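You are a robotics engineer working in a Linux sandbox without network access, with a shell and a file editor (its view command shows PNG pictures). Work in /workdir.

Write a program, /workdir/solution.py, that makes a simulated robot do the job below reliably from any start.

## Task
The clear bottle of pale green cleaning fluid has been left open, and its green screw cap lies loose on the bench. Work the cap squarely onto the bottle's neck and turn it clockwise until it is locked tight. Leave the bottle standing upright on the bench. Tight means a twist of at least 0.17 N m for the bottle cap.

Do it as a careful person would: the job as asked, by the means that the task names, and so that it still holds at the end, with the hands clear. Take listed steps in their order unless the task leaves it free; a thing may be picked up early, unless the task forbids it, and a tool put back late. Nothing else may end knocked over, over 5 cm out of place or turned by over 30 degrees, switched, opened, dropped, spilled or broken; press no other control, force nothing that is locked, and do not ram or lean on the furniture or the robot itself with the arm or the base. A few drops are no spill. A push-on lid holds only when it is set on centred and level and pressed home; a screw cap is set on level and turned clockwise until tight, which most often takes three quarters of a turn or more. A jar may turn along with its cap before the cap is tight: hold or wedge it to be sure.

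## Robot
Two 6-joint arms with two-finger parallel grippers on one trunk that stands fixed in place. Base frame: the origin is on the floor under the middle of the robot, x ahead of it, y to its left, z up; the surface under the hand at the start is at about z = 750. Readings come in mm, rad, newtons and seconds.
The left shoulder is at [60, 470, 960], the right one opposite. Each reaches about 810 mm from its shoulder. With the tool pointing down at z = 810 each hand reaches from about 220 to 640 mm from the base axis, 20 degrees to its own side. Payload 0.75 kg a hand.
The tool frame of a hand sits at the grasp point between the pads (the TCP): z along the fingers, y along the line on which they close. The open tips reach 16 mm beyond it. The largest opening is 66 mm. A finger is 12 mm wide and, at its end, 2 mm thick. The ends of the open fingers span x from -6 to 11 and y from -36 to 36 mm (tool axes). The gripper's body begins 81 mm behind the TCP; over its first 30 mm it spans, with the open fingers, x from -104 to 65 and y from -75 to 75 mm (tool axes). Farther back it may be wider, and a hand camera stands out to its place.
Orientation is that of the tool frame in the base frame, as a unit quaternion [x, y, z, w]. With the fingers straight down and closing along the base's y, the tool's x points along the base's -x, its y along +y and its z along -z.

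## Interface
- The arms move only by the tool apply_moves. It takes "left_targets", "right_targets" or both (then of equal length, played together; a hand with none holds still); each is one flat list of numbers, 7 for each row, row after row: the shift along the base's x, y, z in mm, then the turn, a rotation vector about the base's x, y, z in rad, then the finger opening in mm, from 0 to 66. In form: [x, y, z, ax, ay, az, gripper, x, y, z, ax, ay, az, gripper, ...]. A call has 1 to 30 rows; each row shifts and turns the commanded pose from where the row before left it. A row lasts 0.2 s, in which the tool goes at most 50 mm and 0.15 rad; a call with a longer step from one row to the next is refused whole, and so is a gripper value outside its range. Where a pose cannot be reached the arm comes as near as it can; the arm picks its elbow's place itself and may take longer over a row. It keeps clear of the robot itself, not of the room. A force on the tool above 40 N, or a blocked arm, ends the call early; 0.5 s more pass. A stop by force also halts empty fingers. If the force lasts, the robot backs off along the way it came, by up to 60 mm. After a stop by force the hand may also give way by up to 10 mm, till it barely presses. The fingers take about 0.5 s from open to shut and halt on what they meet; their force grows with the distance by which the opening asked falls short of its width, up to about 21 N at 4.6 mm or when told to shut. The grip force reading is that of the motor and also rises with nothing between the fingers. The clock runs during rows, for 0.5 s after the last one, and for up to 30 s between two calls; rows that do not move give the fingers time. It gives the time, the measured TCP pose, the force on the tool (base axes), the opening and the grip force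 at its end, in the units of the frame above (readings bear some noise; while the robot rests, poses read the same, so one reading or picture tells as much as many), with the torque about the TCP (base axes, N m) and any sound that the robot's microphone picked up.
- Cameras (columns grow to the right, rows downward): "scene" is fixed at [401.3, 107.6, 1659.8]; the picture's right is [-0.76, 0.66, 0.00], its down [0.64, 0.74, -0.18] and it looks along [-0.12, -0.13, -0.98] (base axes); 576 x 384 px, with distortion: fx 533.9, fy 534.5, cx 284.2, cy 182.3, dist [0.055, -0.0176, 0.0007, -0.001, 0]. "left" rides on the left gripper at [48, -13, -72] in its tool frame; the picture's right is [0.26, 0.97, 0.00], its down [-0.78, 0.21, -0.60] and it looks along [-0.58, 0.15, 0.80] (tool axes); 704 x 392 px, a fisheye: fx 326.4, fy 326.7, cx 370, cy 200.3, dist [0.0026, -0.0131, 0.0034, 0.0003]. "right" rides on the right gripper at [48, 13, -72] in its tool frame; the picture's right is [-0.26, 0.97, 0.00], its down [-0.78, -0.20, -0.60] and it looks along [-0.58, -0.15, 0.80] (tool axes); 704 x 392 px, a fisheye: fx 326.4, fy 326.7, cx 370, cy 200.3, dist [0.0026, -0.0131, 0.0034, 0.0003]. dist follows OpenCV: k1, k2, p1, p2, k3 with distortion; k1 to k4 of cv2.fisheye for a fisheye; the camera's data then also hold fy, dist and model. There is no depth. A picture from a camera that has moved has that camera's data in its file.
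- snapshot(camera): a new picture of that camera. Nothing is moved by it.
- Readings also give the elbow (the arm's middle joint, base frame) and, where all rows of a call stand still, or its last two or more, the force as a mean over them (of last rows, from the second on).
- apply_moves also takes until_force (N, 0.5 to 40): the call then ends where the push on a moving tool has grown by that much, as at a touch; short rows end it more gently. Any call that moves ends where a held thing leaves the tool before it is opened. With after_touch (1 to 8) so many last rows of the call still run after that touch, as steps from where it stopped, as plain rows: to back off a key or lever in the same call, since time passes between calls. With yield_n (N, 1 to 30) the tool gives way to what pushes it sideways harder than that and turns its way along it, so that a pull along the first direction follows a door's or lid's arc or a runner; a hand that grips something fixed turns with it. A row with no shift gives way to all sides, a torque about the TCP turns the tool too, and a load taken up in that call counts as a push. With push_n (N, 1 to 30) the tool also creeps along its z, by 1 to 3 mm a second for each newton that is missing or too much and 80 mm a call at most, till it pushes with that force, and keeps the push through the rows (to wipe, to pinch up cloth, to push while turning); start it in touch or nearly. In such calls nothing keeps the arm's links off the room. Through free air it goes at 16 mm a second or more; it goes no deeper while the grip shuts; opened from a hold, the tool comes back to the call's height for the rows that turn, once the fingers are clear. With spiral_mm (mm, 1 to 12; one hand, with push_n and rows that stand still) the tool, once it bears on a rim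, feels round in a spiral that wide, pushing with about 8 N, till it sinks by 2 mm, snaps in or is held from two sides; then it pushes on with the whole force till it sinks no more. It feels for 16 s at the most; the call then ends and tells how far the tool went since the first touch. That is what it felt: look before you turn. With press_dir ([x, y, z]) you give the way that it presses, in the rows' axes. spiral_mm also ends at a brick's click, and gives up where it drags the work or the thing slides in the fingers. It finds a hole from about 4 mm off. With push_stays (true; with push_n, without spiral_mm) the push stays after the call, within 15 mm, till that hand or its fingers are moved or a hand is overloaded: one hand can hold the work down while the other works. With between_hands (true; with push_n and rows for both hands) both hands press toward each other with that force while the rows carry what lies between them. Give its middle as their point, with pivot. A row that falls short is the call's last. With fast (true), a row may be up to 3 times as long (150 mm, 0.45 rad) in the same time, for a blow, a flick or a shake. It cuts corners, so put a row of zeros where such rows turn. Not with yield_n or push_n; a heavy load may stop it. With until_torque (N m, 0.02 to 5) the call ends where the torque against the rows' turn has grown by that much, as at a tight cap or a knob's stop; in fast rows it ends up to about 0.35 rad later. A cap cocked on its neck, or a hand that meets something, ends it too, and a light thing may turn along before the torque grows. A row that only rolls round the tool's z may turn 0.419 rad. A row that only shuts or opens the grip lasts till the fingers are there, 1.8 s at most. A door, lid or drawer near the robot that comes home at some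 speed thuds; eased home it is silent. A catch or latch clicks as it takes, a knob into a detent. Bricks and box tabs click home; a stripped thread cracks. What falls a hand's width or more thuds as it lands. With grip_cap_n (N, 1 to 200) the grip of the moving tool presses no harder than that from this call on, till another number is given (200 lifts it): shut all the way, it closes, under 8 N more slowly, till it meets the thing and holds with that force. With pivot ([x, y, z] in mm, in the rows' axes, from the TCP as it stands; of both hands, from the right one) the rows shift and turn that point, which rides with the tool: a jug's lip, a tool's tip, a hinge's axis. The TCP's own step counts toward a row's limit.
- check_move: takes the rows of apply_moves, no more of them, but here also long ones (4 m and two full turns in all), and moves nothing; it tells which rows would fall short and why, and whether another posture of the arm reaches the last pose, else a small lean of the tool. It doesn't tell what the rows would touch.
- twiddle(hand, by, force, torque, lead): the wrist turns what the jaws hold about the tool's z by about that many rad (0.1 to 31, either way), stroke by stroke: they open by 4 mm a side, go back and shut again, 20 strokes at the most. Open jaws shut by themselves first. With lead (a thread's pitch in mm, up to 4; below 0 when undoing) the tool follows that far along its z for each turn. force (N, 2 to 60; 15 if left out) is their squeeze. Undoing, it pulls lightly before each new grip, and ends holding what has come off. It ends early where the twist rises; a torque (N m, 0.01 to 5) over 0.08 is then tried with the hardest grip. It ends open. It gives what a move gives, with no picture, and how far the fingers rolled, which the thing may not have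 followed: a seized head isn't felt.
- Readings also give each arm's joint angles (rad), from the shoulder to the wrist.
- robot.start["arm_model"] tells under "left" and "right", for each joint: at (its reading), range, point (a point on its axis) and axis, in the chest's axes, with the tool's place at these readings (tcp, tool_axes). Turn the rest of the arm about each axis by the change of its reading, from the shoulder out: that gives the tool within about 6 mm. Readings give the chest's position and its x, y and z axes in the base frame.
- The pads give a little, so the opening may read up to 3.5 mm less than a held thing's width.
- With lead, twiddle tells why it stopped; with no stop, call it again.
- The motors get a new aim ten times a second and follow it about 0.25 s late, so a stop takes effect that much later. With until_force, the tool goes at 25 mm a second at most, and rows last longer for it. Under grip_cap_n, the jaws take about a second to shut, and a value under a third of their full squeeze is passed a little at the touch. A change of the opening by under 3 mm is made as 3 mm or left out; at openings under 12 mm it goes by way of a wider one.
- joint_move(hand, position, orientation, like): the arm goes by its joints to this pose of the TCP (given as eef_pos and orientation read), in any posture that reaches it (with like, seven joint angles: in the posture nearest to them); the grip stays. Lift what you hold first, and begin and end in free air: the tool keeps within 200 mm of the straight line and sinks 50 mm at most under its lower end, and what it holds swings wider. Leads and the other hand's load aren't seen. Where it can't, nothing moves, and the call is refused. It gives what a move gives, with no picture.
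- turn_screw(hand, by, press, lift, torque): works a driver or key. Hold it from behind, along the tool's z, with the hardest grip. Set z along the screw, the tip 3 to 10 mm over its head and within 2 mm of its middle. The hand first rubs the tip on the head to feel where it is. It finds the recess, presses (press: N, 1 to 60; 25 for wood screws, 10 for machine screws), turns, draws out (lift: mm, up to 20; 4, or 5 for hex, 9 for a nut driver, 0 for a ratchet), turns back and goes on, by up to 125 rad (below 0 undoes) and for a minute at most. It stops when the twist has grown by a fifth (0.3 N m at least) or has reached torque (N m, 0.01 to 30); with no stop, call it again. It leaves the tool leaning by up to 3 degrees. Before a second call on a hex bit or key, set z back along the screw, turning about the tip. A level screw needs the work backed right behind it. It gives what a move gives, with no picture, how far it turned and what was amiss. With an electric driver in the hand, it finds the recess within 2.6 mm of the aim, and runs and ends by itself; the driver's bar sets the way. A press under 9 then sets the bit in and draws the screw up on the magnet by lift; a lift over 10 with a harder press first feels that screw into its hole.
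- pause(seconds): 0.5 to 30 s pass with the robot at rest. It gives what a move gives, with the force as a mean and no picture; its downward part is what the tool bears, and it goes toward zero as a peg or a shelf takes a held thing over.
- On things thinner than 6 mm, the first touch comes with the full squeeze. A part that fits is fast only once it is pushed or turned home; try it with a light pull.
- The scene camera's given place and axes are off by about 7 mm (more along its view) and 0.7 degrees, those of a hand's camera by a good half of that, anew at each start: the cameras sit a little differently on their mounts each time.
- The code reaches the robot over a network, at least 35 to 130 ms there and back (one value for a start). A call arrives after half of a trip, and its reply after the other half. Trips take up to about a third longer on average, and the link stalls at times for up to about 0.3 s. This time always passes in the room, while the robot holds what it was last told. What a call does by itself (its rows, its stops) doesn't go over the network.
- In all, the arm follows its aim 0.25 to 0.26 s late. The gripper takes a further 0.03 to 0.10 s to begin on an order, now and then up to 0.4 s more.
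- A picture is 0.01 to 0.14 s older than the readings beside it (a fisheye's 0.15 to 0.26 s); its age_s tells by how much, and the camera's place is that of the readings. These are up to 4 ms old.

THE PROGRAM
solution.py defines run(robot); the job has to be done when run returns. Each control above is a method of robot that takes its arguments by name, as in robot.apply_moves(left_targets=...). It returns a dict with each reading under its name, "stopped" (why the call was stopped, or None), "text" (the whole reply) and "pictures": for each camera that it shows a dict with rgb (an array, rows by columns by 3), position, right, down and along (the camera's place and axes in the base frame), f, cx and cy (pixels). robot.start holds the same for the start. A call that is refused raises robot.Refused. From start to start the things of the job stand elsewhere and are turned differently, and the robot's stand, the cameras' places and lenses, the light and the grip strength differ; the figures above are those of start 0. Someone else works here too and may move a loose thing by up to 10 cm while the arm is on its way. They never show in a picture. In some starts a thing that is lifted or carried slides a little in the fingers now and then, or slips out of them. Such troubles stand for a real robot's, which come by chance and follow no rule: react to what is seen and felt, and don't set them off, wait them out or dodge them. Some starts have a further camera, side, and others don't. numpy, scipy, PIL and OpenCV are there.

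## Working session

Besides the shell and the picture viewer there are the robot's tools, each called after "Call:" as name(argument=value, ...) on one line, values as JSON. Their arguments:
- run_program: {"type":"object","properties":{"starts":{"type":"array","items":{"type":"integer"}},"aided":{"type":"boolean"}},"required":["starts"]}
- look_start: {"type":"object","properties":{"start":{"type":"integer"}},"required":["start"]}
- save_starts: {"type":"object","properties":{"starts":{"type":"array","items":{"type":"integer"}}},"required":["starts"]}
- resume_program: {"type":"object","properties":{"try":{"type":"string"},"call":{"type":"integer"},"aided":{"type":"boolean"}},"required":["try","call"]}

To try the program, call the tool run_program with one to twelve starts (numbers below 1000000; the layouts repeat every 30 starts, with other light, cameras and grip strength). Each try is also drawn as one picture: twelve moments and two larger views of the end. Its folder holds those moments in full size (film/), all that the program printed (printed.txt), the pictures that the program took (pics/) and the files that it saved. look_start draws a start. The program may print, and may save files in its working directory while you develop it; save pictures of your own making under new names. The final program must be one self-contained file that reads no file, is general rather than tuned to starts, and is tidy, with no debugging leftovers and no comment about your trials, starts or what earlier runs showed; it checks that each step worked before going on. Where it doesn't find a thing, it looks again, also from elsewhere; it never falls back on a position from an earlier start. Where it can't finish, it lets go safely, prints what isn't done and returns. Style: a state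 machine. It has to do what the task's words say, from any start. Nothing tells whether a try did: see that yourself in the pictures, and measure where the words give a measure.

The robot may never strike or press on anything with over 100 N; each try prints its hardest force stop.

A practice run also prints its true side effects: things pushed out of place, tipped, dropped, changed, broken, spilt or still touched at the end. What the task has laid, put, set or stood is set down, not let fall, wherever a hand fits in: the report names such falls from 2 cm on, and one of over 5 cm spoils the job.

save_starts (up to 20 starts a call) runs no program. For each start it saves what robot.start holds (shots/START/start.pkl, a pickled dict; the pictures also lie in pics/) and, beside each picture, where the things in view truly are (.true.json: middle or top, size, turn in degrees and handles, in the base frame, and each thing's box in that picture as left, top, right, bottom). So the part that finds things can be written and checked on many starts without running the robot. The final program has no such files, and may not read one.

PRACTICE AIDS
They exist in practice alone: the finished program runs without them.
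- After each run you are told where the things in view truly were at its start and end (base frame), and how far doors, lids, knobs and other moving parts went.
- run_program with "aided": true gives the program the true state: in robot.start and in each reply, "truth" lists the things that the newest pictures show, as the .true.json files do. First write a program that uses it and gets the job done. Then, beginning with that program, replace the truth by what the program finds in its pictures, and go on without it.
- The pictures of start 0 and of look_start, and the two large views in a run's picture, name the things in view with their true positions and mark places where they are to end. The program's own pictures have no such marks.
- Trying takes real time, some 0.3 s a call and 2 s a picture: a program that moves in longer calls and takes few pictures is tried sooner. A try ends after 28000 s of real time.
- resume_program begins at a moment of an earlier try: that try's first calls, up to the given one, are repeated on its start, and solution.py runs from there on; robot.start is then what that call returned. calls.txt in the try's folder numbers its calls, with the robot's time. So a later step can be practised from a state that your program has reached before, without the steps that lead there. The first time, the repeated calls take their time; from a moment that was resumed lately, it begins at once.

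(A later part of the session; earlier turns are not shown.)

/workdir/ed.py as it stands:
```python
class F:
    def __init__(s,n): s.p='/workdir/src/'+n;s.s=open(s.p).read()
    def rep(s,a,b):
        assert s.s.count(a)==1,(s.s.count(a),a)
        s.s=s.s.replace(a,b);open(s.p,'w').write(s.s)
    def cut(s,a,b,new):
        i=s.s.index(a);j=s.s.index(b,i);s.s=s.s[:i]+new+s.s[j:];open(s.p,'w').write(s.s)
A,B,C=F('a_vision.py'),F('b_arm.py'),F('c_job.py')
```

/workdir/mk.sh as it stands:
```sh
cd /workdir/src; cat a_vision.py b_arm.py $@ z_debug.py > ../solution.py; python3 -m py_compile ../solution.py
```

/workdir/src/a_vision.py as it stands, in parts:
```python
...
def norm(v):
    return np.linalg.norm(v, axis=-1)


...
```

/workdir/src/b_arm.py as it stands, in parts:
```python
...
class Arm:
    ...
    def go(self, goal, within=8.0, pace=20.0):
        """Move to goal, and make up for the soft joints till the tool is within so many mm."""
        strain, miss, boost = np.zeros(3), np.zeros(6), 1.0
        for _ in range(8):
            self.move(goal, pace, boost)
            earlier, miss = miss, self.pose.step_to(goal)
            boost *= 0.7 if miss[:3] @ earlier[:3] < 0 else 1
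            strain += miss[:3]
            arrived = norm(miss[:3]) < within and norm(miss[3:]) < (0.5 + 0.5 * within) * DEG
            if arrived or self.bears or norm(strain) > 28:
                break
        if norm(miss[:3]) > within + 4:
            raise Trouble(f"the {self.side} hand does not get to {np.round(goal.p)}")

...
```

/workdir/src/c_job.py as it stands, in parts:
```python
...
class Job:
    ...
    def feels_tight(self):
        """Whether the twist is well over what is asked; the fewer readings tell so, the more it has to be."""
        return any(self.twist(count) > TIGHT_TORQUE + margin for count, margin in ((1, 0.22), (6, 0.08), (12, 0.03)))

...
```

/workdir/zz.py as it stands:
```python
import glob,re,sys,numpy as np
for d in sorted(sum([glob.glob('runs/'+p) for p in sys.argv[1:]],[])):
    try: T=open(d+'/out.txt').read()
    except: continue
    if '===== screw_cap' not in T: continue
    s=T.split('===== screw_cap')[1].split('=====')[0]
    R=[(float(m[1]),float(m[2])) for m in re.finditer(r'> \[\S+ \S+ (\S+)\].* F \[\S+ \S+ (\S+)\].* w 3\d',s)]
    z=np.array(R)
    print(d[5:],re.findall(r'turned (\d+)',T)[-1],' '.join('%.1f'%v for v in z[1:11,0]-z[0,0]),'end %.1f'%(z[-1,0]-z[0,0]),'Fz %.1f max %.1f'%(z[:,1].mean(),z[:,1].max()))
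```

Call:
run_program(starts=[1001,2002,3003,4004,5005,6006,7007,8008,9009,10010,11011,12027])

```text
start 1001: the program ran to its end; ended at 406 s after 253 calls; force stops 0; side effects: none; picture: runs/026_start1001/film.png
truly, at the start (base frame, mm): cleaning fluid bottle middle [418.0, 149.0, 839.0], turned -117.0 degrees; fan rotor middle [547.0, 459.0, 1156.0], turned to -0.2 degrees (shut 0.0, open 360.0); tilting fan head middle [547.0, 489.0, 1157.0], turned to -0.0 degrees (shut 0.0, open 30.0); bottle cap middle [420.0, 0.0, 758.0], turned -90.0 degrees; speaker module middle [649.0, 256.0, 800.0], turned -85.0 degrees; table fan middle [551.0, 524.0, 935.0], turned -90.0 degrees; speaker module middle [662.0, 251.0, 793.0], turned -82.0 degrees; opened phone middle [697.0, 280.0, 800.0], turned -85.0 degrees; logic board middle [707.0, 272.0, 799.0], turned -85.0 degrees; opened phone middle [709.0, 277.0, 793.0], turned -82.0 degrees; mobile phone middle [710.0, 274.0, 786.0], turned -88.0 degrees; logic board middle [720.0, 271.0, 792.0], turned -82.0 degrees; lamp switch middle [716.0, 351.0, 768.0], turned to 12.0 degrees (shut -12.0, open 12.0); inline switch middle [716.0, 351.0, 761.0], turned -78.0 degrees; rear camera middle [759.0, 265.0, 799.0], turned -85.0 degrees; ribbed parts tray middle [726.0, 338.0, 752.0], turned -90.0 degrees
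truly, at the end (base frame, mm): cleaning fluid bottle middle [373.0, -75.0, 839.0], turned -109.0 degrees; bottle cap middle [373.0, -75.0, 923.0], turned -22.0 degrees; speaker module middle [642.0, -27.0, 789.0], turned -88.0 degrees; opened phone middle [692.0, -6.0, 789.0], turned -88.0 degrees; logic board middle [702.0, -14.0, 788.0], turned -88.0 degrees; speaker module middle [649.0, 256.0, 800.0], turned -85.0 degrees; speaker module middle [662.0, 251.0, 793.0], turned -82.0 degrees; curved tweezers middle [719.0, -139.0, 787.0], turned -5.0 degrees; tweezer arm middle [709.0, -136.0, 792.0], turned to 3.2 degrees (shut 0.0, open 3.0); rear camera middle [753.0, -24.0, 789.0], turned -88.0 degrees; repair mat middle [750.0, 0.0, 786.0], turned -88.0 degrees
truly, parts that move: fan rotor turns from 0 (shut) to 360 (open) degrees: -0.2 at the start, -0.2 to -0.2 on the way, -0.2 at the end; tilting fan head turns from 0 (shut) to 30 (open) degrees: -0 at the start, -0 to -0 on the way, -0 at the end; lamp switch turns from -12 (shut) to 12 (open) degrees: 12 at the start, 12 to 12 on the way, 12 at the end; tweezer arm turns from 0 (shut) to 3 (open) degrees: 3.2 at the start, 3.2 to 3.2 on the way, 3.2 at the end; fan dial turns from 0 (shut) to 120 (open) degrees: 0 at the start, 0 to 0 on the way, 0 at the end; left folding leg turns from 0 (shut) to 102 (open) degrees: 0.1 at the start, 0.1 to 0.1 on the way, 0.1 at the end; right folding leg turns from 0 (shut) to 102 (open) degrees: 0.1 at the start, 0.1 to 0.1 on the way, 0.1 at the end; cross screwdriver swivel turns from 0 (shut) to 360 (open) degrees: -1.6 at the start, -1.6 to -1.6 on the way, -1.6 at the end
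Done: the cap is tight after 283 degrees, at 0.51 N m.

start 2002: the simulator could not run this start; take another

start 3003: the program ran to its end; ended at 303 s after 190 calls; force stops 0; side effects: none; picture: runs/026_start3003/film.png
truly, at the start (base frame, mm): cleaning fluid bottle middle [490.0, 107.0, 839.0], turned 65.0 degrees; fan rotor middle [547.0, 410.0, 1156.0], turned to -0.2 degrees (shut 0.0, open 360.0); tilting fan head middle [547.0, 439.0, 1157.0], turned to -0.0 degrees (shut 0.0, open 30.0); bottle cap middle [420.0, -50.0, 758.0], turned -90.0 degrees; speaker module middle [642.0, -77.0, 789.0], turned -88.0 degrees; table fan middle [551.0, 474.0, 935.0], turned -90.0 degrees; speaker module middle [649.0, 206.0, 800.0], turned -85.0 degrees; speaker module middle [662.0, 201.0, 793.0], turned -81.0 degrees; opened phone middle [697.0, 230.0, 800.0], turned -85.0 degrees; opened phone middle [692.0, -56.0, 789.0], turned -88.0 degrees
truly, at the end (base frame, mm): cleaning fluid bottle middle [367.0, -73.0, 839.0], turned 45.0 degrees; bottle cap middle [367.0, -73.0, 923.0], turned 97.0 degrees; speaker module middle [642.0, -77.0, 789.0], turned -88.0 degrees; opened phone middle [692.0, -56.0, 789.0], turned -88.0 degrees; logic board middle [702.0, -64.0, 788.0], turned -88.0 degrees; tweezer arm middle [709.0, -186.0, 792.0], turned to 3.2 degrees (shut 0.0, open 3.0); curved tweezers middle [719.0, -189.0, 787.0], turned -5.0 degrees; opened phone middle [697.0, 230.0, 800.0], turned -85.0 degrees; logic board middle [707.0, 223.0, 799.0], turned -85.0 degrees; opened phone middle [709.0, 228.0, 793.0], turned -81.0 degrees; mobile phone middle [710.0, 224.0, 786.0], turned -88.0 degrees
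truly, parts that move: fan rotor turns from 0 (shut) to 360 (open) degrees: -0.2 at the start, -0.2 to -0.2 on the way, -0.2 at the end; tilting fan head turns from 0 (shut) to 30 (open) degrees: -0 at the start, -0 to -0 on the way, -0 at the end; tweezer arm turns from 0 (shut) to 3 (open) degrees: 3.2 at the start, 3.2 to 3.2 on the way, 3.2 at the end; fan dial turns from 0 (shut) to 120 (open) degrees: 0 at the start, 0 to 0 on the way, 0 at the end; lamp switch turns from -12 (shut) to 12 (open) degrees: 12 at the start, 12 to 12 on the way, 12 at the end; left folding leg turns from 0 (shut) to 102 (open) degrees: 0.1 at the start, 0.1 to 0.1 on the way, 0.1 at the end; right folding leg turns from 0 (shut) to 102 (open) degrees: 0.1 at the start, 0.1 to 0.1 on the way, 0.1 at the end; flat screwdriver swivel turns from 0 (shut) to 360 (open) degrees: 0 at the start, 0 to 0 on the way, 0 at the end
Done: the cap is tight after 269 degrees, at 0.58 N m.

start 4004: the program ran to its end; ended at 291 s after 194 calls; force stops 0; side effects: none; picture: runs/026_start4004/film.png
truly, at the start (base frame, mm): cleaning fluid bottle middle [344.0, 152.0, 839.0], turned 74.0 degrees; bottle cap middle [420.0, 0.0, 758.0], turned -90.0 degrees; fan rotor middle [547.0, 459.0, 1156.0], turned to -0.2 degrees (shut 0.0, open 360.0); speaker module middle [642.0, -27.0, 789.0], turned -88.0 degrees; tilting fan head middle [547.0, 489.0, 1157.0], turned to -0.0 degrees (shut 0.0, open 30.0); opened phone middle [692.0, -6.0, 789.0], turned -88.0 degrees; logic board middle [702.0, -14.0, 788.0], turned -88.0 degrees; fan dial middle [516.0, 531.0, 951.0], turned to 0.0 degrees (shut 0.0, open 120.0)
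truly, at the end (base frame, mm): cleaning fluid bottle middle [382.0, -61.0, 839.0], turned 81.0 degrees; bottle cap middle [382.0, -61.0, 923.0], turned -18.0 degrees; speaker module middle [642.0, -27.0, 789.0], turned -88.0 degrees; opened phone middle [692.0, -6.0, 789.0], turned -88.0 degrees; logic board middle [702.0, -14.0, 788.0], turned -88.0 degrees; speaker module middle [649.0, 256.0, 800.0], turned -85.0 degrees; curved tweezers middle [719.0, -139.0, 787.0], turned -5.0 degrees; tweezer arm middle [709.0, -136.0, 792.0], turned to 3.2 degrees (shut 0.0, open 3.0); repair mat middle [750.0, 0.0, 786.0], turned -88.0 degrees; opened phone middle [697.0, 280.0, 800.0], turned -85.0 degrees
truly, parts that move: fan rotor turns from 0 (shut) to 360 (open) degrees: -0.2 at the start, -0.2 to -0.2 on the way, -0.2 at the end; tilting fan head turns from 0 (shut) to 30 (open) degrees: -0 at the start, -0 to -0 on the way, -0 at the end; fan dial turns from 0 (shut) to 120 (open) degrees: 0 at the start, 0 to 0 on the way, 0 at the end; tweezer arm turns from 0 (shut) to 3 (open) degrees: 3.2 at the start, 3.2 to 3.2 on the way, 3.2 at the end; lamp switch turns from -12 (shut) to 12 (open) degrees: 12 at the start, 12 to 12 on the way, 12 at the end; left folding leg turns from 0 (shut) to 102 (open) degrees: 0.1 at the start, 0.1 to 0.1 on the way, 0.1 at the end; right folding leg turns from 0 (shut) to 102 (open) degrees: 0.1 at the start, 0.1 to 0.1 on the way, 0.1 at the end; flat screwdriver swivel turns from 0 (shut) to 360 (open) degrees: 0 at the start, 0 to 0 on the way, 0 at the end
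Done: the cap is tight after 288 degrees, at 0.41 N m.

start 5005: the program ran to its end; ended at 342 s after 225 calls; force stops 0; side effects: none; picture: runs/026_start5005/film.png
truly, at the start (base frame, mm): cleaning fluid bottle middle [341.0, 129.0, 839.0], turned 46.0 degrees; bottle cap middle [420.0, 0.0, 758.0], turned -90.0 degrees; fan rotor middle [547.0, 459.0, 1156.0], turned to -0.2 degrees (shut 0.0, open 360.0); tilting fan head middle [547.0, 489.0, 1157.0], turned to -0.0 degrees (shut 0.0, open 30.0); speaker module middle [642.0, -27.0, 789.0], turned -88.0 degrees; speaker module middle [649.0, 256.0, 800.0], turned -85.0 degrees; opened phone middle [692.0, -6.0, 789.0], turned -88.0 degrees; logic board middle [702.0, -14.0, 788.0], turned -88.0 degrees; tweezer arm middle [709.0, -136.0, 792.0], turned to 3.2 degrees (shut 0.0, open 3.0); curved tweezers middle [719.0, -139.0, 787.0], turned -5.0 degrees; table fan middle [551.0, 524.0, 935.0], turned -90.0 degrees; opened phone middle [697.0, 280.0, 800.0], turned -85.0 degrees
truly, at the end (base frame, mm): cleaning fluid bottle middle [371.0, -73.0, 839.0], turned 44.0 degrees; bottle cap middle [371.0, -73.0, 923.0], turned -18.0 degrees; speaker module middle [642.0, -27.0, 789.0], turned -88.0 degrees; opened phone middle [692.0, -6.0, 789.0], turned -88.0 degrees; logic board middle [702.0, -14.0, 788.0], turned -88.0 degrees; curved tweezers middle [719.0, -139.0, 787.0], turned -5.0 degrees; tweezer arm middle [709.0, -136.0, 792.0], turned to 3.2 degrees (shut 0.0, open 3.0); repair mat middle [750.0, 0.0, 786.0], turned -88.0 degrees
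truly, parts that move: fan rotor turns from 0 (shut) to 360 (open) degrees: -0.2 at the start, -0.2 to -0.2 on the way, -0.2 at the end; tilting fan head turns from 0 (shut) to 30 (open) degrees: -0 at the start, -0 to -0 on the way, -0 at the end; tweezer arm turns from 0 (shut) to 3 (open) degrees: 3.2 at the start, 3.2 to 3.2 on the way, 3.2 at the end; fan dial turns from 0 (shut) to 120 (open) degrees: 0 at the start, 0 to 0 on the way, 0 at the end; cross screwdriver swivel turns from 0 (shut) to 360 (open) degrees: -1.6 at the start, -1.6 to -1.6 on the way, -1.6 at the end; lamp switch turns from -12 (shut) to 12 (open) degrees: 12 at the start, 12 to 12 on the way, 12 at the end; left folding leg turns from 0 (shut) to 102 (open) degrees: 0.1 at the start, 0.1 to 0.1 on the way, 0.1 at the end; right folding leg turns from 0 (shut) to 102 (open) degrees: 0.1 at the start, 0.1 to 0.1 on the way, 0.1 at the end
Done: the cap is tight after 289 degrees, at 0.29 N m.

start 6006: the program ran to its end; ended at 330 s after 220 calls; force stops 0; side effects: none; picture: runs/026_start6006/film.png
truly, at the start (base frame, mm): cleaning fluid bottle middle [345.0, 71.0, 839.0], turned -27.0 degrees; bottle cap middle [420.0, -50.0, 758.0], turned -90.0 degrees; fan rotor middle [547.0, 409.0, 1156.0], turned to -0.2 degrees (shut 0.0, open 360.0); tilting fan head middle [547.0, 439.0, 1157.0], turned to -0.0 degrees (shut 0.0, open 30.0); speaker module middle [642.0, -77.0, 789.0], turned -88.0 degrees; opened phone middle [692.0, -56.0, 789.0], turned -88.0 degrees; speaker module middle [649.0, 206.0, 800.0], turned -85.0 degrees; logic board middle [702.0, -64.0, 788.0], turned -88.0 degrees
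truly, at the end (base frame, mm): cleaning fluid bottle middle [361.0, -70.0, 839.0], turned -33.0 degrees; bottle cap middle [361.0, -70.0, 924.0], turned 1.0 degrees; speaker module middle [642.0, -77.0, 789.0], turned -88.0 degrees; speaker module middle [649.0, 206.0, 800.0], turned -85.0 degrees; opened phone middle [692.0, -56.0, 789.0], turned -88.0 degrees; logic board middle [702.0, -64.0, 788.0], turned -88.0 degrees; tweezer arm middle [709.0, -186.0, 792.0], turned to 3.2 degrees (shut 0.0, open 3.0); opened phone middle [697.0, 230.0, 800.0], turned -85.0 degrees; curved tweezers middle [718.0, -189.0, 787.0], turned -5.0 degrees; logic board middle [707.0, 222.0, 799.0], turned -85.0 degrees
truly, parts that move: fan rotor turns from 0 (shut) to 360 (open) degrees: -0.2 at the start, -0.2 to -0.2 on the way, -0.2 at the end; tilting fan head turns from 0 (shut) to 30 (open) degrees: -0 at the start, -0 to -0 on the way, -0 at the end; tweezer arm turns from 0 (shut) to 3 (open) degrees: 3.2 at the start, 3.2 to 3.2 on the way, 3.2 at the end; fan dial turns from 0 (shut) to 120 (open) degrees: 0 at the start, 0 to 0 on the way, 0 at the end; cross screwdriver swivel turns from 0 (shut) to 360 (open) degrees: -1.6 at the start, -1.6 to -1.6 on the way, -1.6 at the end; lamp switch turns from -12 (shut) to 12 (open) degrees: 12 at the start, 12 to 12 on the way, 12 at the end; left folding leg turns from 0 (shut) to 102 (open) degrees: 0.1 at the start, 0.1 to 0.1 on the way, 0.1 at the end; right folding leg turns from 0 (shut) to 102 (open) degrees: 0.1 at the start, 0.1 to 0.1 on the way, 0.1 at the end
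Done: the cap is tight after 271 degrees, at 0.30 N m.

start 7007: the program ran to its end; ended at 388 s after 255 calls; force stops 0; side effects: none; picture: runs/026_start7007/film.png
truly, at the start (base frame, mm): cleaning fluid bottle middle [498.0, 143.0, 839.0], turned -134.0 degrees; bottle cap middle [420.0, -50.0, 758.0], turned -90.0 degrees; fan rotor middle [547.0, 409.0, 1156.0], turned to -0.2 degrees (shut 0.0, open 360.0); tilting fan head middle [547.0, 439.0, 1157.0], turned to -0.0 degrees (shut 0.0, open 30.0); fan dial middle [516.0, 481.0, 951.0], turned to 0.0 degrees (shut 0.0, open 120.0)
truly, at the end (base frame, mm): cleaning fluid bottle middle [382.0, -67.0, 839.0], turned -158.0 degrees; bottle cap middle [382.0, -67.0, 923.0], turned -13.0 degrees; speaker module middle [642.0, -77.0, 789.0], turned -88.0 degrees; opened phone middle [692.0, -56.0, 789.0], turned -88.0 degrees; logic board middle [702.0, -64.0, 788.0], turned -88.0 degrees; opened phone middle [697.0, 230.0, 800.0], turned -85.0 degrees; logic board middle [707.0, 222.0, 799.0], turned -85.0 degrees; tweezer arm middle [709.0, -186.0, 792.0], turned to 3.2 degrees (shut 0.0, open 3.0); opened phone middle [709.0, 227.0, 793.0], turned -82.0 degrees; curved tweezers middle [718.0, -189.0, 787.0], turned -5.0 degrees; mobile phone middle [710.0, 224.0, 786.0], turned -88.0 degrees; repair mat middle [750.0, -50.0, 786.0], turned -88.0 degrees; rear camera middle [753.0, -74.0, 789.0], turned -88.0 degrees
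truly, parts that move: fan rotor turns from 0 (shut) to 360 (open) degrees: -0.2 at the start, -0.2 to -0.2 on the way, -0.2 at the end; tilting fan head turns from 0 (shut) to 30 (open) degrees: -0 at the start, -0 to -0 on the way, -0 at the end; fan dial turns from 0 (shut) to 120 (open) degrees: 0 at the start, 0 to 0 on the way, 0 at the end; tweezer arm turns from 0 (shut) to 3 (open) degrees: 3.2 at the start, 3.2 to 3.2 on the way, 3.2 at the end; cross screwdriver swivel turns from 0 (shut) to 360 (open) degrees: -1.6 at the start, -1.6 to -1.6 on the way, -1.6 at the end; lamp switch turns from -12 (shut) to 12 (open) degrees: 12 at the start, 12 to 12 on the way, 12 at the end; left folding leg turns from 0 (shut) to 102 (open) degrees: 0.1 at the start, 0.1 to 0.1 on the way, 0.1 at the end; right folding leg turns from 0 (shut) to 102 (open) degrees: 0.1 at the start, 0.1 to 0.1 on the way, 0.1 at the end
seat_cap: the right hand does not get to [377. -62. 947.]
Done: the cap is tight after 293 degrees, at 0.35 N m.

start 8008: the program ran to its end; ended at 287 s after 177 calls; force stops 0; side effects: none; picture: runs/026_start8008/film.png
truly, at the start (base frame, mm): cleaning fluid bottle middle [344.0, 102.0, 839.0], turned 121.0 degrees; bottle cap middle [420.0, -100.0, 758.0], turned -90.0 degrees; fan rotor middle [547.0, 360.0, 1156.0], turned to -0.2 degrees (shut 0.0, open 360.0); fan dial middle [516.0, 431.0, 951.0], turned to 0.0 degrees (shut 0.0, open 120.0); tilting fan head middle [547.0, 389.0, 1157.0], turned to -0.0 degrees (shut 0.0, open 30.0); speaker module middle [642.0, -127.0, 789.0], turned -88.0 degrees; speaker module middle [649.0, 156.0, 800.0], turned -85.0 degrees; table fan middle [551.0, 424.0,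 935.0], turned -90.0 degrees; opened phone middle [692.0, -106.0, 789.0], turned -88.0 degrees; opened phone middle [697.0, 180.0, 800.0], turned -85.0 degrees
truly, at the end (base frame, mm): cleaning fluid bottle middle [377.0, -70.0, 839.0], turned 115.0 degrees; bottle cap middle [377.0, -70.0, 923.0], turned -9.0 degrees; speaker module middle [649.0, 156.0, 800.0], turned -85.0 degrees; speaker module middle [642.0, -127.0, 789.0], turned -88.0 degrees; opened phone middle [692.0, -106.0, 789.0], turned -88.0 degrees; opened phone middle [697.0, 180.0, 800.0], turned -85.0 degrees; logic board middle [707.0, 173.0, 799.0], turned -85.0 degrees; logic board middle [702.0, -114.0, 788.0], turned -88.0 degrees; opened phone middle [709.0, 178.0, 793.0], turned -81.0 degrees; mobile phone middle [710.0, 174.0, 786.0], turned -88.0 degrees; tweezer arm middle [709.0, -236.0, 792.0], turned to 3.2 degrees (shut 0.0, open 3.0)
truly, parts that move: fan rotor turns from 0 (shut) to 360 (open) degrees: -0.2 at the start, -0.2 to -0.2 on the way, -0.2 at the end; fan dial turns from 0 (shut) to 120 (open) degrees: 0 at the start, 0 to 0 on the way, 0 at the end; tilting fan head turns from 0 (shut) to 30 (open) degrees: -0 at the start, -0 to -0 on the way, -0 at the end; tweezer arm turns from 0 (shut) to 3 (open) degrees: 3.2 at the start, 3.2 to 3.2 on the way, 3.2 at the end; lamp switch turns from -12 (shut) to 12 (open) degrees: 12 at the start, 12 to 12 on the way, 12 at the end; left folding leg turns from 0 (shut) to 102 (open) degrees: 0.1 at the start, 0.1 to 0.1 on the way, 0.1 at the end; right folding leg turns from 0 (shut) to 102 (open) degrees: 0.1 at the start, 0.1 to 0.1 on the way, 0.1 at the end; cross screwdriver swivel turns from 0 (shut) to 360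 (open) degrees: -1.6 at the start, -1.6 to -1.6 on the way, -1.6 at the end
Done: the cap is tight after 292 degrees, at 0.39 N m.

start 9009: the program ran to its end; ended at 289 s after 191 calls; force stops 0; side effects: none; picture: runs/026_start9009/film.png
truly, at the start (base frame, mm): cleaning fluid bottle middle [353.0, 139.0, 839.0], turned -170.0 degrees; bottle cap middle [420.0, 0.0, 758.0], turned -90.0 degrees; fan rotor middle [547.0, 459.0, 1156.0], turned to -0.2 degrees (shut 0.0, open 360.0); speaker module middle [642.0, -27.0, 789.0], turned -88.0 degrees; tilting fan head middle [547.0, 489.0, 1157.0], turned to -0.0 degrees (shut 0.0, open 30.0); opened phone middle [692.0, -6.0, 789.0], turned -88.0 degrees; logic board middle [702.0, -14.0, 788.0], turned -88.0 degrees; fan dial middle [516.0, 531.0, 951.0], turned to 0.0 degrees (shut 0.0, open 120.0); tweezer arm middle [709.0, -136.0, 792.0], turned to 3.2 degrees (shut 0.0, open 3.0); curved tweezers middle [719.0, -139.0, 787.0], turned -5.0 degrees
truly, at the end (base frame, mm): cleaning fluid bottle middle [379.0, -74.0, 839.0], turned -174.0 degrees; bottle cap middle [379.0, -74.0, 923.0], turned 5.0 degrees; speaker module middle [642.0, -27.0, 789.0], turned -88.0 degrees; opened phone middle [692.0, -6.0, 789.0], turned -88.0 degrees; logic board middle [702.0, -14.0, 788.0], turned -88.0 degrees; curved tweezers middle [719.0, -139.0, 787.0], turned -5.0 degrees; tweezer arm middle [709.0, -136.0, 792.0], turned to 3.2 degrees (shut 0.0, open 3.0); repair mat middle [750.0, 0.0, 786.0], turned -88.0 degrees
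truly, parts that move: fan rotor turns from 0 (shut) to 360 (open) degrees: -0.2 at the start, -0.2 to -0.2 on the way, -0.2 at the end; tilting fan head turns from 0 (shut) to 30 (open) degrees: -0 at the start, -0 to -0 on the way, -0 at the end; fan dial turns from 0 (shut) to 120 (open) degrees: 0 at the start, 0 to 0 on the way, 0 at the end; tweezer arm turns from 0 (shut) to 3 (open) degrees: 3.2 at the start, 3.2 to 3.2 on the way, 3.2 at the end; lamp switch turns from -12 (shut) to 12 (open) degrees: 12 at the start, 12 to 12 on the way, 12 at the end; left folding leg turns from 0 (shut) to 102 (open) degrees: 0.1 at the start, 0.1 to 0.1 on the way, 0.1 at the end; right folding leg turns from 0 (shut) to 102 (open) degrees: 0.1 at the start, 0.1 to 0.1 on the way, 0.1 at the end; cross screwdriver swivel turns from 0 (shut) to 360 (open) degrees: -1.6 at the start, -1.6 to -1.6 on the way, -1.6 at the end
Done: the cap is tight after 274 degrees, at 0.38 N m.

start 10010: the program ran to its end; ended at 303 s after 196 calls; force stops 0; side effects: none; picture: runs/026_start10010/film.png
truly, at the start (base frame, mm): cleaning fluid bottle middle [465.0, 134.0, 839.0], turned 98.0 degrees; fan rotor middle [547.0, 459.0, 1156.0], turned to -0.2 degrees (shut 0.0, open 360.0); tilting fan head middle [547.0, 489.0, 1157.0], turned to -0.0 degrees (shut 0.0, open 30.0); bottle cap middle [420.0, 0.0, 758.0], turned -90.0 degrees
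truly, at the end (base frame, mm): cleaning fluid bottle middle [378.0, -67.0, 839.0], turned 77.0 degrees; bottle cap middle [378.0, -67.0, 923.0], turned -16.0 degrees; speaker module middle [642.0, -27.0, 789.0], turned -88.0 degrees; opened phone middle [692.0, -6.0, 789.0], turned -88.0 degrees; logic board middle [702.0, -14.0, 788.0], turned -88.0 degrees; curved tweezers middle [719.0, -139.0, 787.0], turned -5.0 degrees; tweezer arm middle [709.0, -136.0, 792.0], turned to 3.2 degrees (shut 0.0, open 3.0); rear camera middle [753.0, -24.0, 789.0], turned -88.0 degrees; repair mat middle [750.0, 0.0, 786.0], turned -88.0 degrees
truly, parts that move: fan rotor turns from 0 (shut) to 360 (open) degrees: -0.2 at the start, -0.2 to -0.2 on the way, -0.2 at the end; tilting fan head turns from 0 (shut) to 30 (open) degrees: -0 at the start, -0 to -0 on the way, -0 at the end; tweezer arm turns from 0 (shut) to 3 (open) degrees: 3.2 at the start, 3.2 to 3.2 on the way, 3.2 at the end; fan dial turns from 0 (shut) to 120 (open) degrees: 0 at the start, 0 to 0 on the way, 0 at the end; lamp switch turns from -12 (shut) to 12 (open) degrees: 12 at the start, 12 to 12 on the way, 12 at the end; left folding leg turns from 0 (shut) to 102 (open) degrees: 0.1 at the start, 0.1 to 0.1 on the way, 0.1 at the end; right folding leg turns from 0 (shut) to 102 (open) degrees: 0.1 at the start, 0.1 to 0.1 on the way, 0.1 at the end; cross screwdriver swivel turns from 0 (shut) to 360 (open) degrees: -1.6 at the start, -1.6 to -1.6 on the way, -1.6 at the end
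Done: the cap is tight after 288 degrees, at 0.46 N m.

start 11011: the program ran to its end; ended at 291 s after 190 calls; force stops 0; side effects: none; picture: runs/026_start11011/film.png
truly, at the start (base frame, mm): cleaning fluid bottle middle [480.0, 152.0, 839.0], turned 112.0 degrees; bottle cap middle [420.0, 0.0, 758.0], turned -90.0 degrees; fan rotor middle [547.0, 459.0, 1156.0], turned to -0.2 degrees (shut 0.0, open 360.0); tilting fan head middle [547.0, 489.0, 1157.0], turned to -0.0 degrees (shut 0.0, open 30.0); speaker module middle [642.0, -27.0, 789.0], turned -88.0 degrees; speaker module middle [649.0, 256.0, 800.0], turned -85.0 degrees; opened phone middle [692.0, -6.0, 789.0], turned -88.0 degrees; logic board middle [702.0, -14.0, 788.0], turned -88.0 degrees; speaker module middle [662.0, 251.0, 793.0], turned -82.0 degrees; tweezer arm middle [709.0, -136.0, 792.0], turned to 3.2 degrees (shut 0.0, open 3.0); curved tweezers middle [719.0, -139.0, 787.0], turned -5.0 degrees; table fan middle [551.0, 524.0, 935.0], turned -90.0 degrees
truly, at the end (base frame, mm): cleaning fluid bottle middle [380.0, -65.0, 839.0], turned 89.0 degrees; bottle cap middle [380.0, -65.0, 923.0], turned 2.0 degrees; speaker module middle [642.0, -27.0, 789.0], turned -88.0 degrees; opened phone middle [692.0, -6.0, 789.0], turned -88.0 degrees; logic board middle [702.0, -14.0, 788.0], turned -88.0 degrees; speaker module middle [649.0, 256.0, 800.0], turned -85.0 degrees; speaker module middle [662.0, 251.0, 793.0], turned -82.0 degrees; curved tweezers middle [719.0, -139.0, 787.0], turned -5.0 degrees; tweezer arm middle [709.0, -136.0, 792.0], turned to 3.2 degrees (shut 0.0, open 3.0); rear camera middle [753.0, -24.0, 789.0], turned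 -88.0 degrees; repair mat middle [750.0, 0.0, 786.0], turned -88.0 degrees
truly, parts that move: fan rotor turns from 0 (shut) to 360 (open) degrees: -0.2 at the start, -0.2 to -0.2 on the way, -0.2 at the end; tilting fan head turns from 0 (shut) to 30 (open) degrees: -0 at the start, -0 to -0 on the way, -0 at the end; tweezer arm turns from 0 (shut) to 3 (open) degrees: 3.2 at the start, 3.2 to 3.2 on the way, 3.2 at the end; fan dial turns from 0 (shut) to 120 (open) degrees: 0 at the start, 0 to 0 on the way, 0 at the end; cross screwdriver swivel turns from 0 (shut) to 360 (open) degrees: -1.6 at the start, -1.6 to -1.6 on the way, -1.6 at the end; lamp switch turns from -12 (shut) to 12 (open) degrees: 12 at the start, 12 to 12 on the way, 12 at the end; left folding leg turns from 0 (shut) to 102 (open) degrees: 0.1 at the start, 0.1 to 0.1 on the way, 0.1 at the end; right folding leg turns from 0 (shut) to 102 (open) degrees: 0.1 at the start, 0.1 to 0.1 on the way, 0.1 at the end
Done: the cap is tight after 271 degrees, at 0.30 N m.

start 12027: the program ran to its end; ended at 301 s after 185 calls; force stops 0; side effects: none; picture: runs/026_start12027/film.png
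truly, at the start (base frame, mm): cleaning fluid bottle middle [441.0, 158.0, 839.0], turned -34.0 degrees; fan rotor middle [547.0, 409.0, 1156.0], turned to -0.2 degrees (shut 0.0, open 360.0); bottle cap middle [420.0, -50.0, 758.0], turned -90.0 degrees; tilting fan head middle [547.0, 439.0, 1157.0], turned to -0.0 degrees (shut 0.0, open 30.0)
truly, at the end (base frame, mm): cleaning fluid bottle middle [367.0, -74.0, 839.0], turned -52.0 degrees; bottle cap middle [367.0, -74.0, 923.0], turned 3.0 degrees; speaker module middle [642.0, -77.0, 789.0], turned -88.0 degrees; speaker module middle [649.0, 206.0, 800.0], turned -85.0 degrees; opened phone middle [692.0, -56.0, 789.0], turned -88.0 degrees; logic board middle [702.0, -64.0, 788.0], turned -88.0 degrees; opened phone middle [697.0, 230.0, 800.0], turned -85.0 degrees; logic board middle [707.0, 222.0, 799.0], turned -85.0 degrees
truly, parts that move: fan rotor turns from 0 (shut) to 360 (open) degrees: -0.2 at the start, -0.2 to -0.2 on the way, -0.2 at the end; tilting fan head turns from 0 (shut) to 30 (open) degrees: -0 at the start, -0 to -0 on the way, -0 at the end; tweezer arm turns from 0 (shut) to 3 (open) degrees: 3.2 at the start, 3.2 to 3.2 on the way, 3.2 at the end; fan dial turns from 0 (shut) to 120 (open) degrees: 0 at the start, 0 to 0 on the way, 0 at the end; lamp switch turns from -12 (shut) to 12 (open) degrees: 12 at the start, 12 to 12 on the way, 12 at the end; left folding leg turns from 0 (shut) to 102 (open) degrees: 0.1 at the start, 0.1 to 0.1 on the way, 0.1 at the end; right folding leg turns from 0 (shut) to 102 (open) degrees: 0.1 at the start, 0.1 to 0.1 on the way, 0.1 at the end; cross screwdriver swivel turns from 0 (shut) to 360 (open) degrees: -1.6 at the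 start, -1.6 to -1.6 on the way, -1.6 at the end
Done: the cap is tight after 271 degrees, at 0.37 N m.
```

```bash
cd /workdir; python3 zz.py '026*'; sed -n '/===== screw_cap/,/let_go/p' runs/026_start6006/out.txt | grep -E "^#.*apply|torq" | sed "s/  */ /g; s/apply r //; s/ t [0-9.]* *$//" | tail -16 | cut -c1-250; sed -n '/===== seat_cap/,/TROUBLE/p' runs/026_start7007/out.txt | sed "s/  */ /g; s/apply r //; s/ t [0-9.]* *$//; s/M \[.*//" | head -24 | cut -c1-120
```

```text
026_start1001 283 -0.6 -0.7 -0.7 -1.1 -1.2 -1.5 -1.4 -1.6 -1.7 -2.1 end -3.2 Fz 0.6 max 6.3
026_start10010 288 -0.5 -0.7 -0.9 -1.1 -1.1 -1.3 -1.4 -1.7 -1.7 -1.8 end -3.5 Fz 0.9 max 6.7
026_start11011 270 -0.1 -0.2 -0.3 -0.6 -0.7 -0.9 -1.0 -1.1 -1.5 -1.7 end -2.8 Fz 5.9 max 13.1
026_start12027 270 -0.2 -0.2 -0.4 -0.4 -0.7 -0.8 -1.0 -1.0 -1.4 -1.5 end -2.8 Fz 1.3 max 8.3
026_start3003 269 -0.2 -0.4 -0.5 -0.6 -0.7 -0.9 -0.9 -1.1 -1.3 -1.5 end -2.9 Fz 4.8 max 11.8
026_start4004 288 -0.1 0.0 -0.2 -0.2 -0.4 -0.5 -0.6 -0.9 -1.0 -1.2 end -3.0 Fz 1.9 max 9.9
026_start5005 289 -0.3 -0.5 -0.7 -0.9 -1.0 -1.2 -1.2 -1.3 -1.5 -1.5 end -3.3 Fz 1.2 max 8.8
026_start6006 270 -0.1 -0.2 -0.3 -0.7 -0.7 -0.7 -0.9 -1.2 -1.2 -1.3 end -2.9 Fz 0.6 max 4.0
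026_start7007 293 0.0 -0.2 -0.3 -0.6 -0.5 -0.7 -0.8 -0.9 -1.1 -1.3 end -2.8 Fz 0.6 max 3.6
026_start8008 292 -0.1 -0.3 -0.4 -0.6 -1.0 -1.1 -1.2 -1.4 -1.6 -1.7 end -2.9 Fz 1.2 max 6.9
026_start9009 274 -0.3 -0.4 -0.6 -0.7 -1.0 -1.2 -1.2 -1.5 -1.7 -1.7 end -3.5 Fz 3.5 max 12.2
#194 6r [-0.0 0.0 -0.1] [0.4 0.3 -14.3] > [362.0 -73.0 932.8] q7 -0.55 F [-5.2 -8.8 0.6] M [0.33 -0.17 0.02] w 32.5 25.6
#195 6r [-0.0 0.0 -0.1] [0.1 0.2 -14.3] > [362.0 -72.7 932.7] q7 -0.3 F [-5.2 -8.0 0.3] M [0.34 -0.13 0.05] w 32.5 24.8
#196 6r [-0.0 0.0 -0.1] [0.3 0.2 -14.3] > [361.5 -72.7 932.5] q7 -0.05 F [-6.8 -9.0 -1.1] M [0.4 -0.32 0.07] w 32.5 25.1
#197 6r [0.0 -0.0 -0.1] [0.1 0.2 -14.3] > [361.6 -72.5 932.4] q7 0.2 F [-6.7 -8.5 -0.5] M [0.36 -0.23 -0.02] w 32.5 24.9
#198 6r [-0.0 0.0 -0.1] [0.2 0.2 -14.3] > [361.1 -72.7 932.0] q7 0.45 F [-9.0 -12.1 -0.5] M [0.52 -0.33 0.08] w 32.5 25.
#199 6r [-0.0 0.0 -0.1] [0.4 0.3 -14.3] > [360.8 -72.3 932.0] q7 0.7 F [-4.3 -5.0 -0.5] M [0.1 0.14 0.04] w 32.5 25.
#200 6r [-0.0 0.0 -0.1] [0.3 0.3 -14.3] > [360.7 -72.1 932.0] q7 0.95 F [-3.3 -4.7 0.7] M [0.13 0.13 0.05] w 32.5 24.8
#201 6r [-0.0 0.0 -0.1] [0.2 0.3 -14.3] > [360.9 -71.7 932.1] q7 1.2 F [-9.0 -10.1 -0.8] M [0.41 -0.4 0.11] w 32.5 24.7
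#202 6r [-0.0 0.0 -0.1] [0.5 0.2 -14.3] > [360.8 -71.5 931.3] q7 1.45 F [6.1 7.7 2.9] M [-0.22 0.42 0.04] w 32.5 25.1
#203 6r [0.0 0.0 -0.1] [0.1 0.2 -14.3] > [361.6 -70.6 931.1] q7 1.69 F [-0.8 -0.5 -0.3] M [0.31 -0.15 0.2] w 32.5 24.8
#204 4r [-0.0 0.0 -0.0] [0.5 0.1 -4.0] > [360.5 -71.7 931.3] q7 1.75 F [-8.8 -10.6 -0.4] M [0.27 -0.21 0.22] w 32.5 25.4
#205 4r [-0.0 0.0 -0.0] [0.1 0.4 -4.0] > [361.3 -71.3 931.0] q7 1.82 F [3.9 6.6 3.6] M [-0.43 0.09 0.31] w 32.5 25.3
#206 4r [0.0 -0.0 -0.0] [0.0 0.0 -4.0] > [361.2 -71.3 931.0] q7 1.89 F [3.3 4.7 2.0] M [0.08 -0.03 0.32] w 32.5 25.4
#207 4r [0.0 -0.0 -0.0] [-0.1 -0.0 -4.0] > [361.0 -71.3 931.0] q7 1.96 F [-3.7 -4.1 0.2] M [0.19 -0.19 0.29] w 32.5 25.
#208 4r [-0.0 0.0 -0.0] [0.1 0.2 -4.0] > [360.9 -71.4 931.1] q7 2.03 F [-7.4 -11.0 -0.5] M [0.43 -0.31 0.38] w 32.5 25.2
torques [-0.01 0.01 0.03 0.06 0.03 -0.01 0.01 0. 0.02 0.05 0.07 -0.02 0.08 0.04 0.05 0.11 0.04 0.2 0.22 0.31 0.32 0.29 0.38] turned 270.79 grip 25.2
===== seat_cap
#133 8r [32.8 -31.9 -4.8] [0.5 -0.1 0.3] > [378.8 -62.2 964.2] q7 0.06 F [1.9 2.8 -0.6] 
 miss [-2.43 3.5 -0.57 0.2 0.13 0.26] of [ 33.04 -31.62 -4.73]
#134 4r [2.4 -3.5 0.6] [-0.2 -0.1 -0.3] > [381.7 -66.5 964.5] q7 0.05 F [-2.1 -2.2 -3.4] 
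 miss [ 0.51 -0.76 -0.26 0.07 0.18 0.15] of [ 2.43 -3.5 0.57]
#136 snap right
near cap [376.3 -63.68 948.28] [-0.92 -1.48 57.27] 1. 0.72
in hand [1.12 0.04 9.58] [ 1.75 0.05 -57.27]
#137 7r [-0.4 0.8 -10.9] [-0.1 -0.2 -0.1] > [381.8 -66.5 954.8] q7 0.05 F [4.1 4.2 1.0] 
 miss [ 0.51 -0.9 1.01 -0.01 -0.23 -0.05] of [ -0.51 0.66 -10.94]
#138 4r [-0.5 0.9 -1.0] [0.0 0.2 0.1] > [380.5 -65.5 955.3] q7 0.05 F [2.7 5.0 0.7] 
 miss [-0.78 0.1 1.55 0.26 0.02 0.1 ] of [-0.51 0.9 -1.01]
#139 4r [0.8 -0.1 -1.5] [-0.3 -0.0 -0.1] > [381.4 -65.4 955.1] q7 0.06 F [-3.8 -6.1 -1.5] 
 miss [ 0.12 0.2 1.32 0.24 -0.24 -0.16] of [ 0.78 -0.1 -1.55]
#140 4r [-0.1 -0.2 -1.3] [-0.2 0.2 0.2] > [380.9 -65.5 950.9] q7 0.06 F [-2.4 -2.0 -1.9] 
 miss [-0.42 0.06 -2.87 -0.4 0.35 -0.16] of [-0.12 -0.2 -1.32]
#141 4r [0.4 -0.1 2.9] [0.4 -0.4 0.2] > [381.8 -65.2 949.5] q7 0.05 F [3.3 3.6 -3.0] 
 miss [ 0.47 0.34 -4.29 -0.3 0.14 0.2 ] of [ 0.42 -0.06 2.87]
#142 5r [-0.5 -0.4 4.3] [0.3 -0.1 -0.2] > [381.2 -66.5 950.6] q7 0.06 F [7.0 8.6 -0.6] 
 miss [-0.12 -0.94 -3.18 -0.61 0.26 -0.15] of [-0.47 -0.34 4.29]
#143 5r [0.1 0.9 3.2] [0.6 -0.3 0.2] > [380.7 -65.2 957.4] q7 0.05 F [-2.7 -4.4 -6.2] 
 miss [-0.57 0.42 3.64 0.5 -0.25 0.1 ] of [0.12 0.94 3.18]
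#144 5r [0.6 -0.4 -3.6] [-0.5 0.2 -0.1] > [380.9 -65.8 959.3] q7 0.05 F [-9.7 -12.7 -6.4] 
 miss [-0.35 -0.16 5.52 0.29 -0.34 0.11] of [ 0.57 -0.42 -3.64]
```

```bash
cd /workdir && python3 - <<'E'
from ed import *
B.rep('''        """Move to goal, and make up for the soft joints till the tool is within so many mm."""
        strain, miss, boost = np.zeros(3), np.zeros(6), 1.0
''','''        """Move to goal, and make up for the soft joints till the tool is within so many mm (2 in height)."""
        strain, miss, boost = np.zeros(3), np.zeros(6), 1.0
        leeway = np.array([within, within, max(within, 2.0)])
''')
B.rep("arrived = norm(miss[:3]) < within and","arrived = norm(miss[:3] / leeway) < 1 and")
B.rep("so many mm (2 in height).","so many mm.")
C.rep("(6, 0.08)","(6, 0.11)")
E
python3 st.py '026*' | cut -c1-330 | sed 's/c[0-9]*\/0\.[0-9]* //g; s/ih([^)]*)//g; s/  */ /g'; sh mk.sh c_job.py
```

```text
026_start1001 |FB |GB 0.78/0.85 |PC |CB 0 0 |SB |GB 0.77/1.00 |PC att78,1 |CB 0 0 14 |SB |GB 0.77/0.85 |CB 0 0 -1 -1 -1 -1 0 |SB |GB 0.80/0.54 |FN 1.00/0.93 1.00/0.99 |SC o(-1.8 0.4 30.6) o(-0.8 0.8 25.1) SPIRAL o(2.4 5.4 16.2) |CS 1.00/0.78 
026_start3003 |FB |GB 0.74/0.75 |PC att90,80 |CB 0 0 -1 0 -1 0 -1 |SB |GB 0.80/0.61 |FN 1.00/0.94 1.00/1.00 |SC o(-0.2 -0.0 31.4) o(0.7 1.4 18.0) |CS 1.00/0.82 seat [1.55 0.01 -0.12] |SCr free0.00 max0.84 turned269 grip33 |LG 1.00/0.89 seat [0.95 0.
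026_start4004 |FB |GB 0.79/0.67 |PC att78,0 |CB 0 1 0 0 0 0 0 |SB |GB 0.83/0.71 |FN 0.58/0.56 1.00/0.97 1.00/0.96 |SC o(0.3 0.8 30.7) o(-1.1 0.8 18.3) |CS 1.00/0.90 seat [-0.73 0.98 0.58] |SCr free0.03 max0.56 turned288 grip31 |LG 0.99/0.8
026_start5005 |FB |GB 0.77/0.65 |PC |CB 0 0 1 |SB |GB 0.71/0.74 |PC att78,-1 |CB 0 0 0 0 0 0 0 0 0 |SB |GB 0.77/0.69 |FN 1.00/0.90 1.00/0.94 |SC o(-0.6 0.2 31.2) o(0.3 0.4 15.6) |CS 1.00/0.85 seat [0.86 -1.12 -0.17] |SCr free0.05 max0.35 turn
026_start6006 |FB |GB 0.76/0.69 |PC |CB 0 0 0 |SB |GB 0.77/0.79 |PC att90,0 |CB 0 0 0 0 0 -2 -2 |SB |GB 0.76/0.68 |FN 1.00/0.92 1.00/0.99 |SC o(-0.1 -0.1 30.2) o(-0.6 -1.0 15.6) |CS 1.00/0.85 seat [-0.87 -0.75 0.31] |SCr free0.02 max0.38 turned271 
026_start7007 |FB |GB 0.57/0.62 |PC att90,3 |CB 0 0 0 0 0 0 0 |SB |GB 0.67/0.61 |FN 1.00/0.94 1.00/0.90 |SC !!the right hand does not get to [377. -62. 947.] |WR |PC att90,3 |FN 1.00/0.94 1.00/0.89 |SC i
026_start8008 |FB |GB 0.72/0.74 |PC att90,0 |CB 0 0 0 0 0 |SB |GB 0.74/0.64 |FN 1.00/0.97 1.00/0.96 |SC o(-0.3 -0.7 31.2) o(-0.7 -1.9 16.9) |CS 1.00/0.86 seat [0.24 -0.83 1.23] |SCr free0.04 max0.54 turned292 grip32 |LG 1.00/0.85 seat [-1.47 0.2
026_start9009 |FB |GB 0.67/0.56 |PC att78,-1 |CB 0 0 0 0 0 0 0 |SB |GB 0.66/0.51 |FN 1.00/0.96 1.00/0.99 |SC o(-0.1 -0.1 30.5) o(-0.4 -0.8 17.4) |CS 1.00/0.90 seat [0.56 0.15 0.5] |SCr free0.03 max0.47 turned274 grip26 |LG 1.00/0.92 seat [
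026_start10010 |FB |GB 0.77/0.89 |PC att66,3 |CB 0 0 0 -1 -1 -1 -4 |SB |GB 0.83/0.79 |FN 1.00/0.89 1.00/0.94 |SC o(-0.0 0.3 30.6) o(-0.7 -0.2 15.3) |CS 0.99/0.85 seat [-0.01 -0.53 -0.28] |SCr free0.05 max0.65 turned288 grip33 |LG 1.00/0.85 se
026_start11011 |FB |GB 0.76/1.00 |PC att66,2 |CB 0 0 0 0 -1 -1 -1 |SB |GB 0.79/0.69 |FN 1.00/0.90 1.00/1.00 |SC o(0.4 -0.4 30.7) o(-0.3 -0.4 15.6) |CS 1.00/0.83 seat [-0.85 0.42 0.15] |SCr free0.07 max0.38 turned271 grip33 |LG 1.00/0.86 se
026_start12027 |FB |GB 0.68/0.99 |PC att90,-1 |CB 0 0 0 0 0 0 0 |SB |GB 0.73/0.72 |FN 1.00/0.94 1.00/0.99 |SC o(0.2 -0.3 31.3) o(0.5 -0.3 15.9) |CS 1.00/0.78 seat [0.13 0.59 -0.44] |SCr free0.06 max0.48 turned271 grip33 |LG 1.00/0.83 seat [-0.9
```

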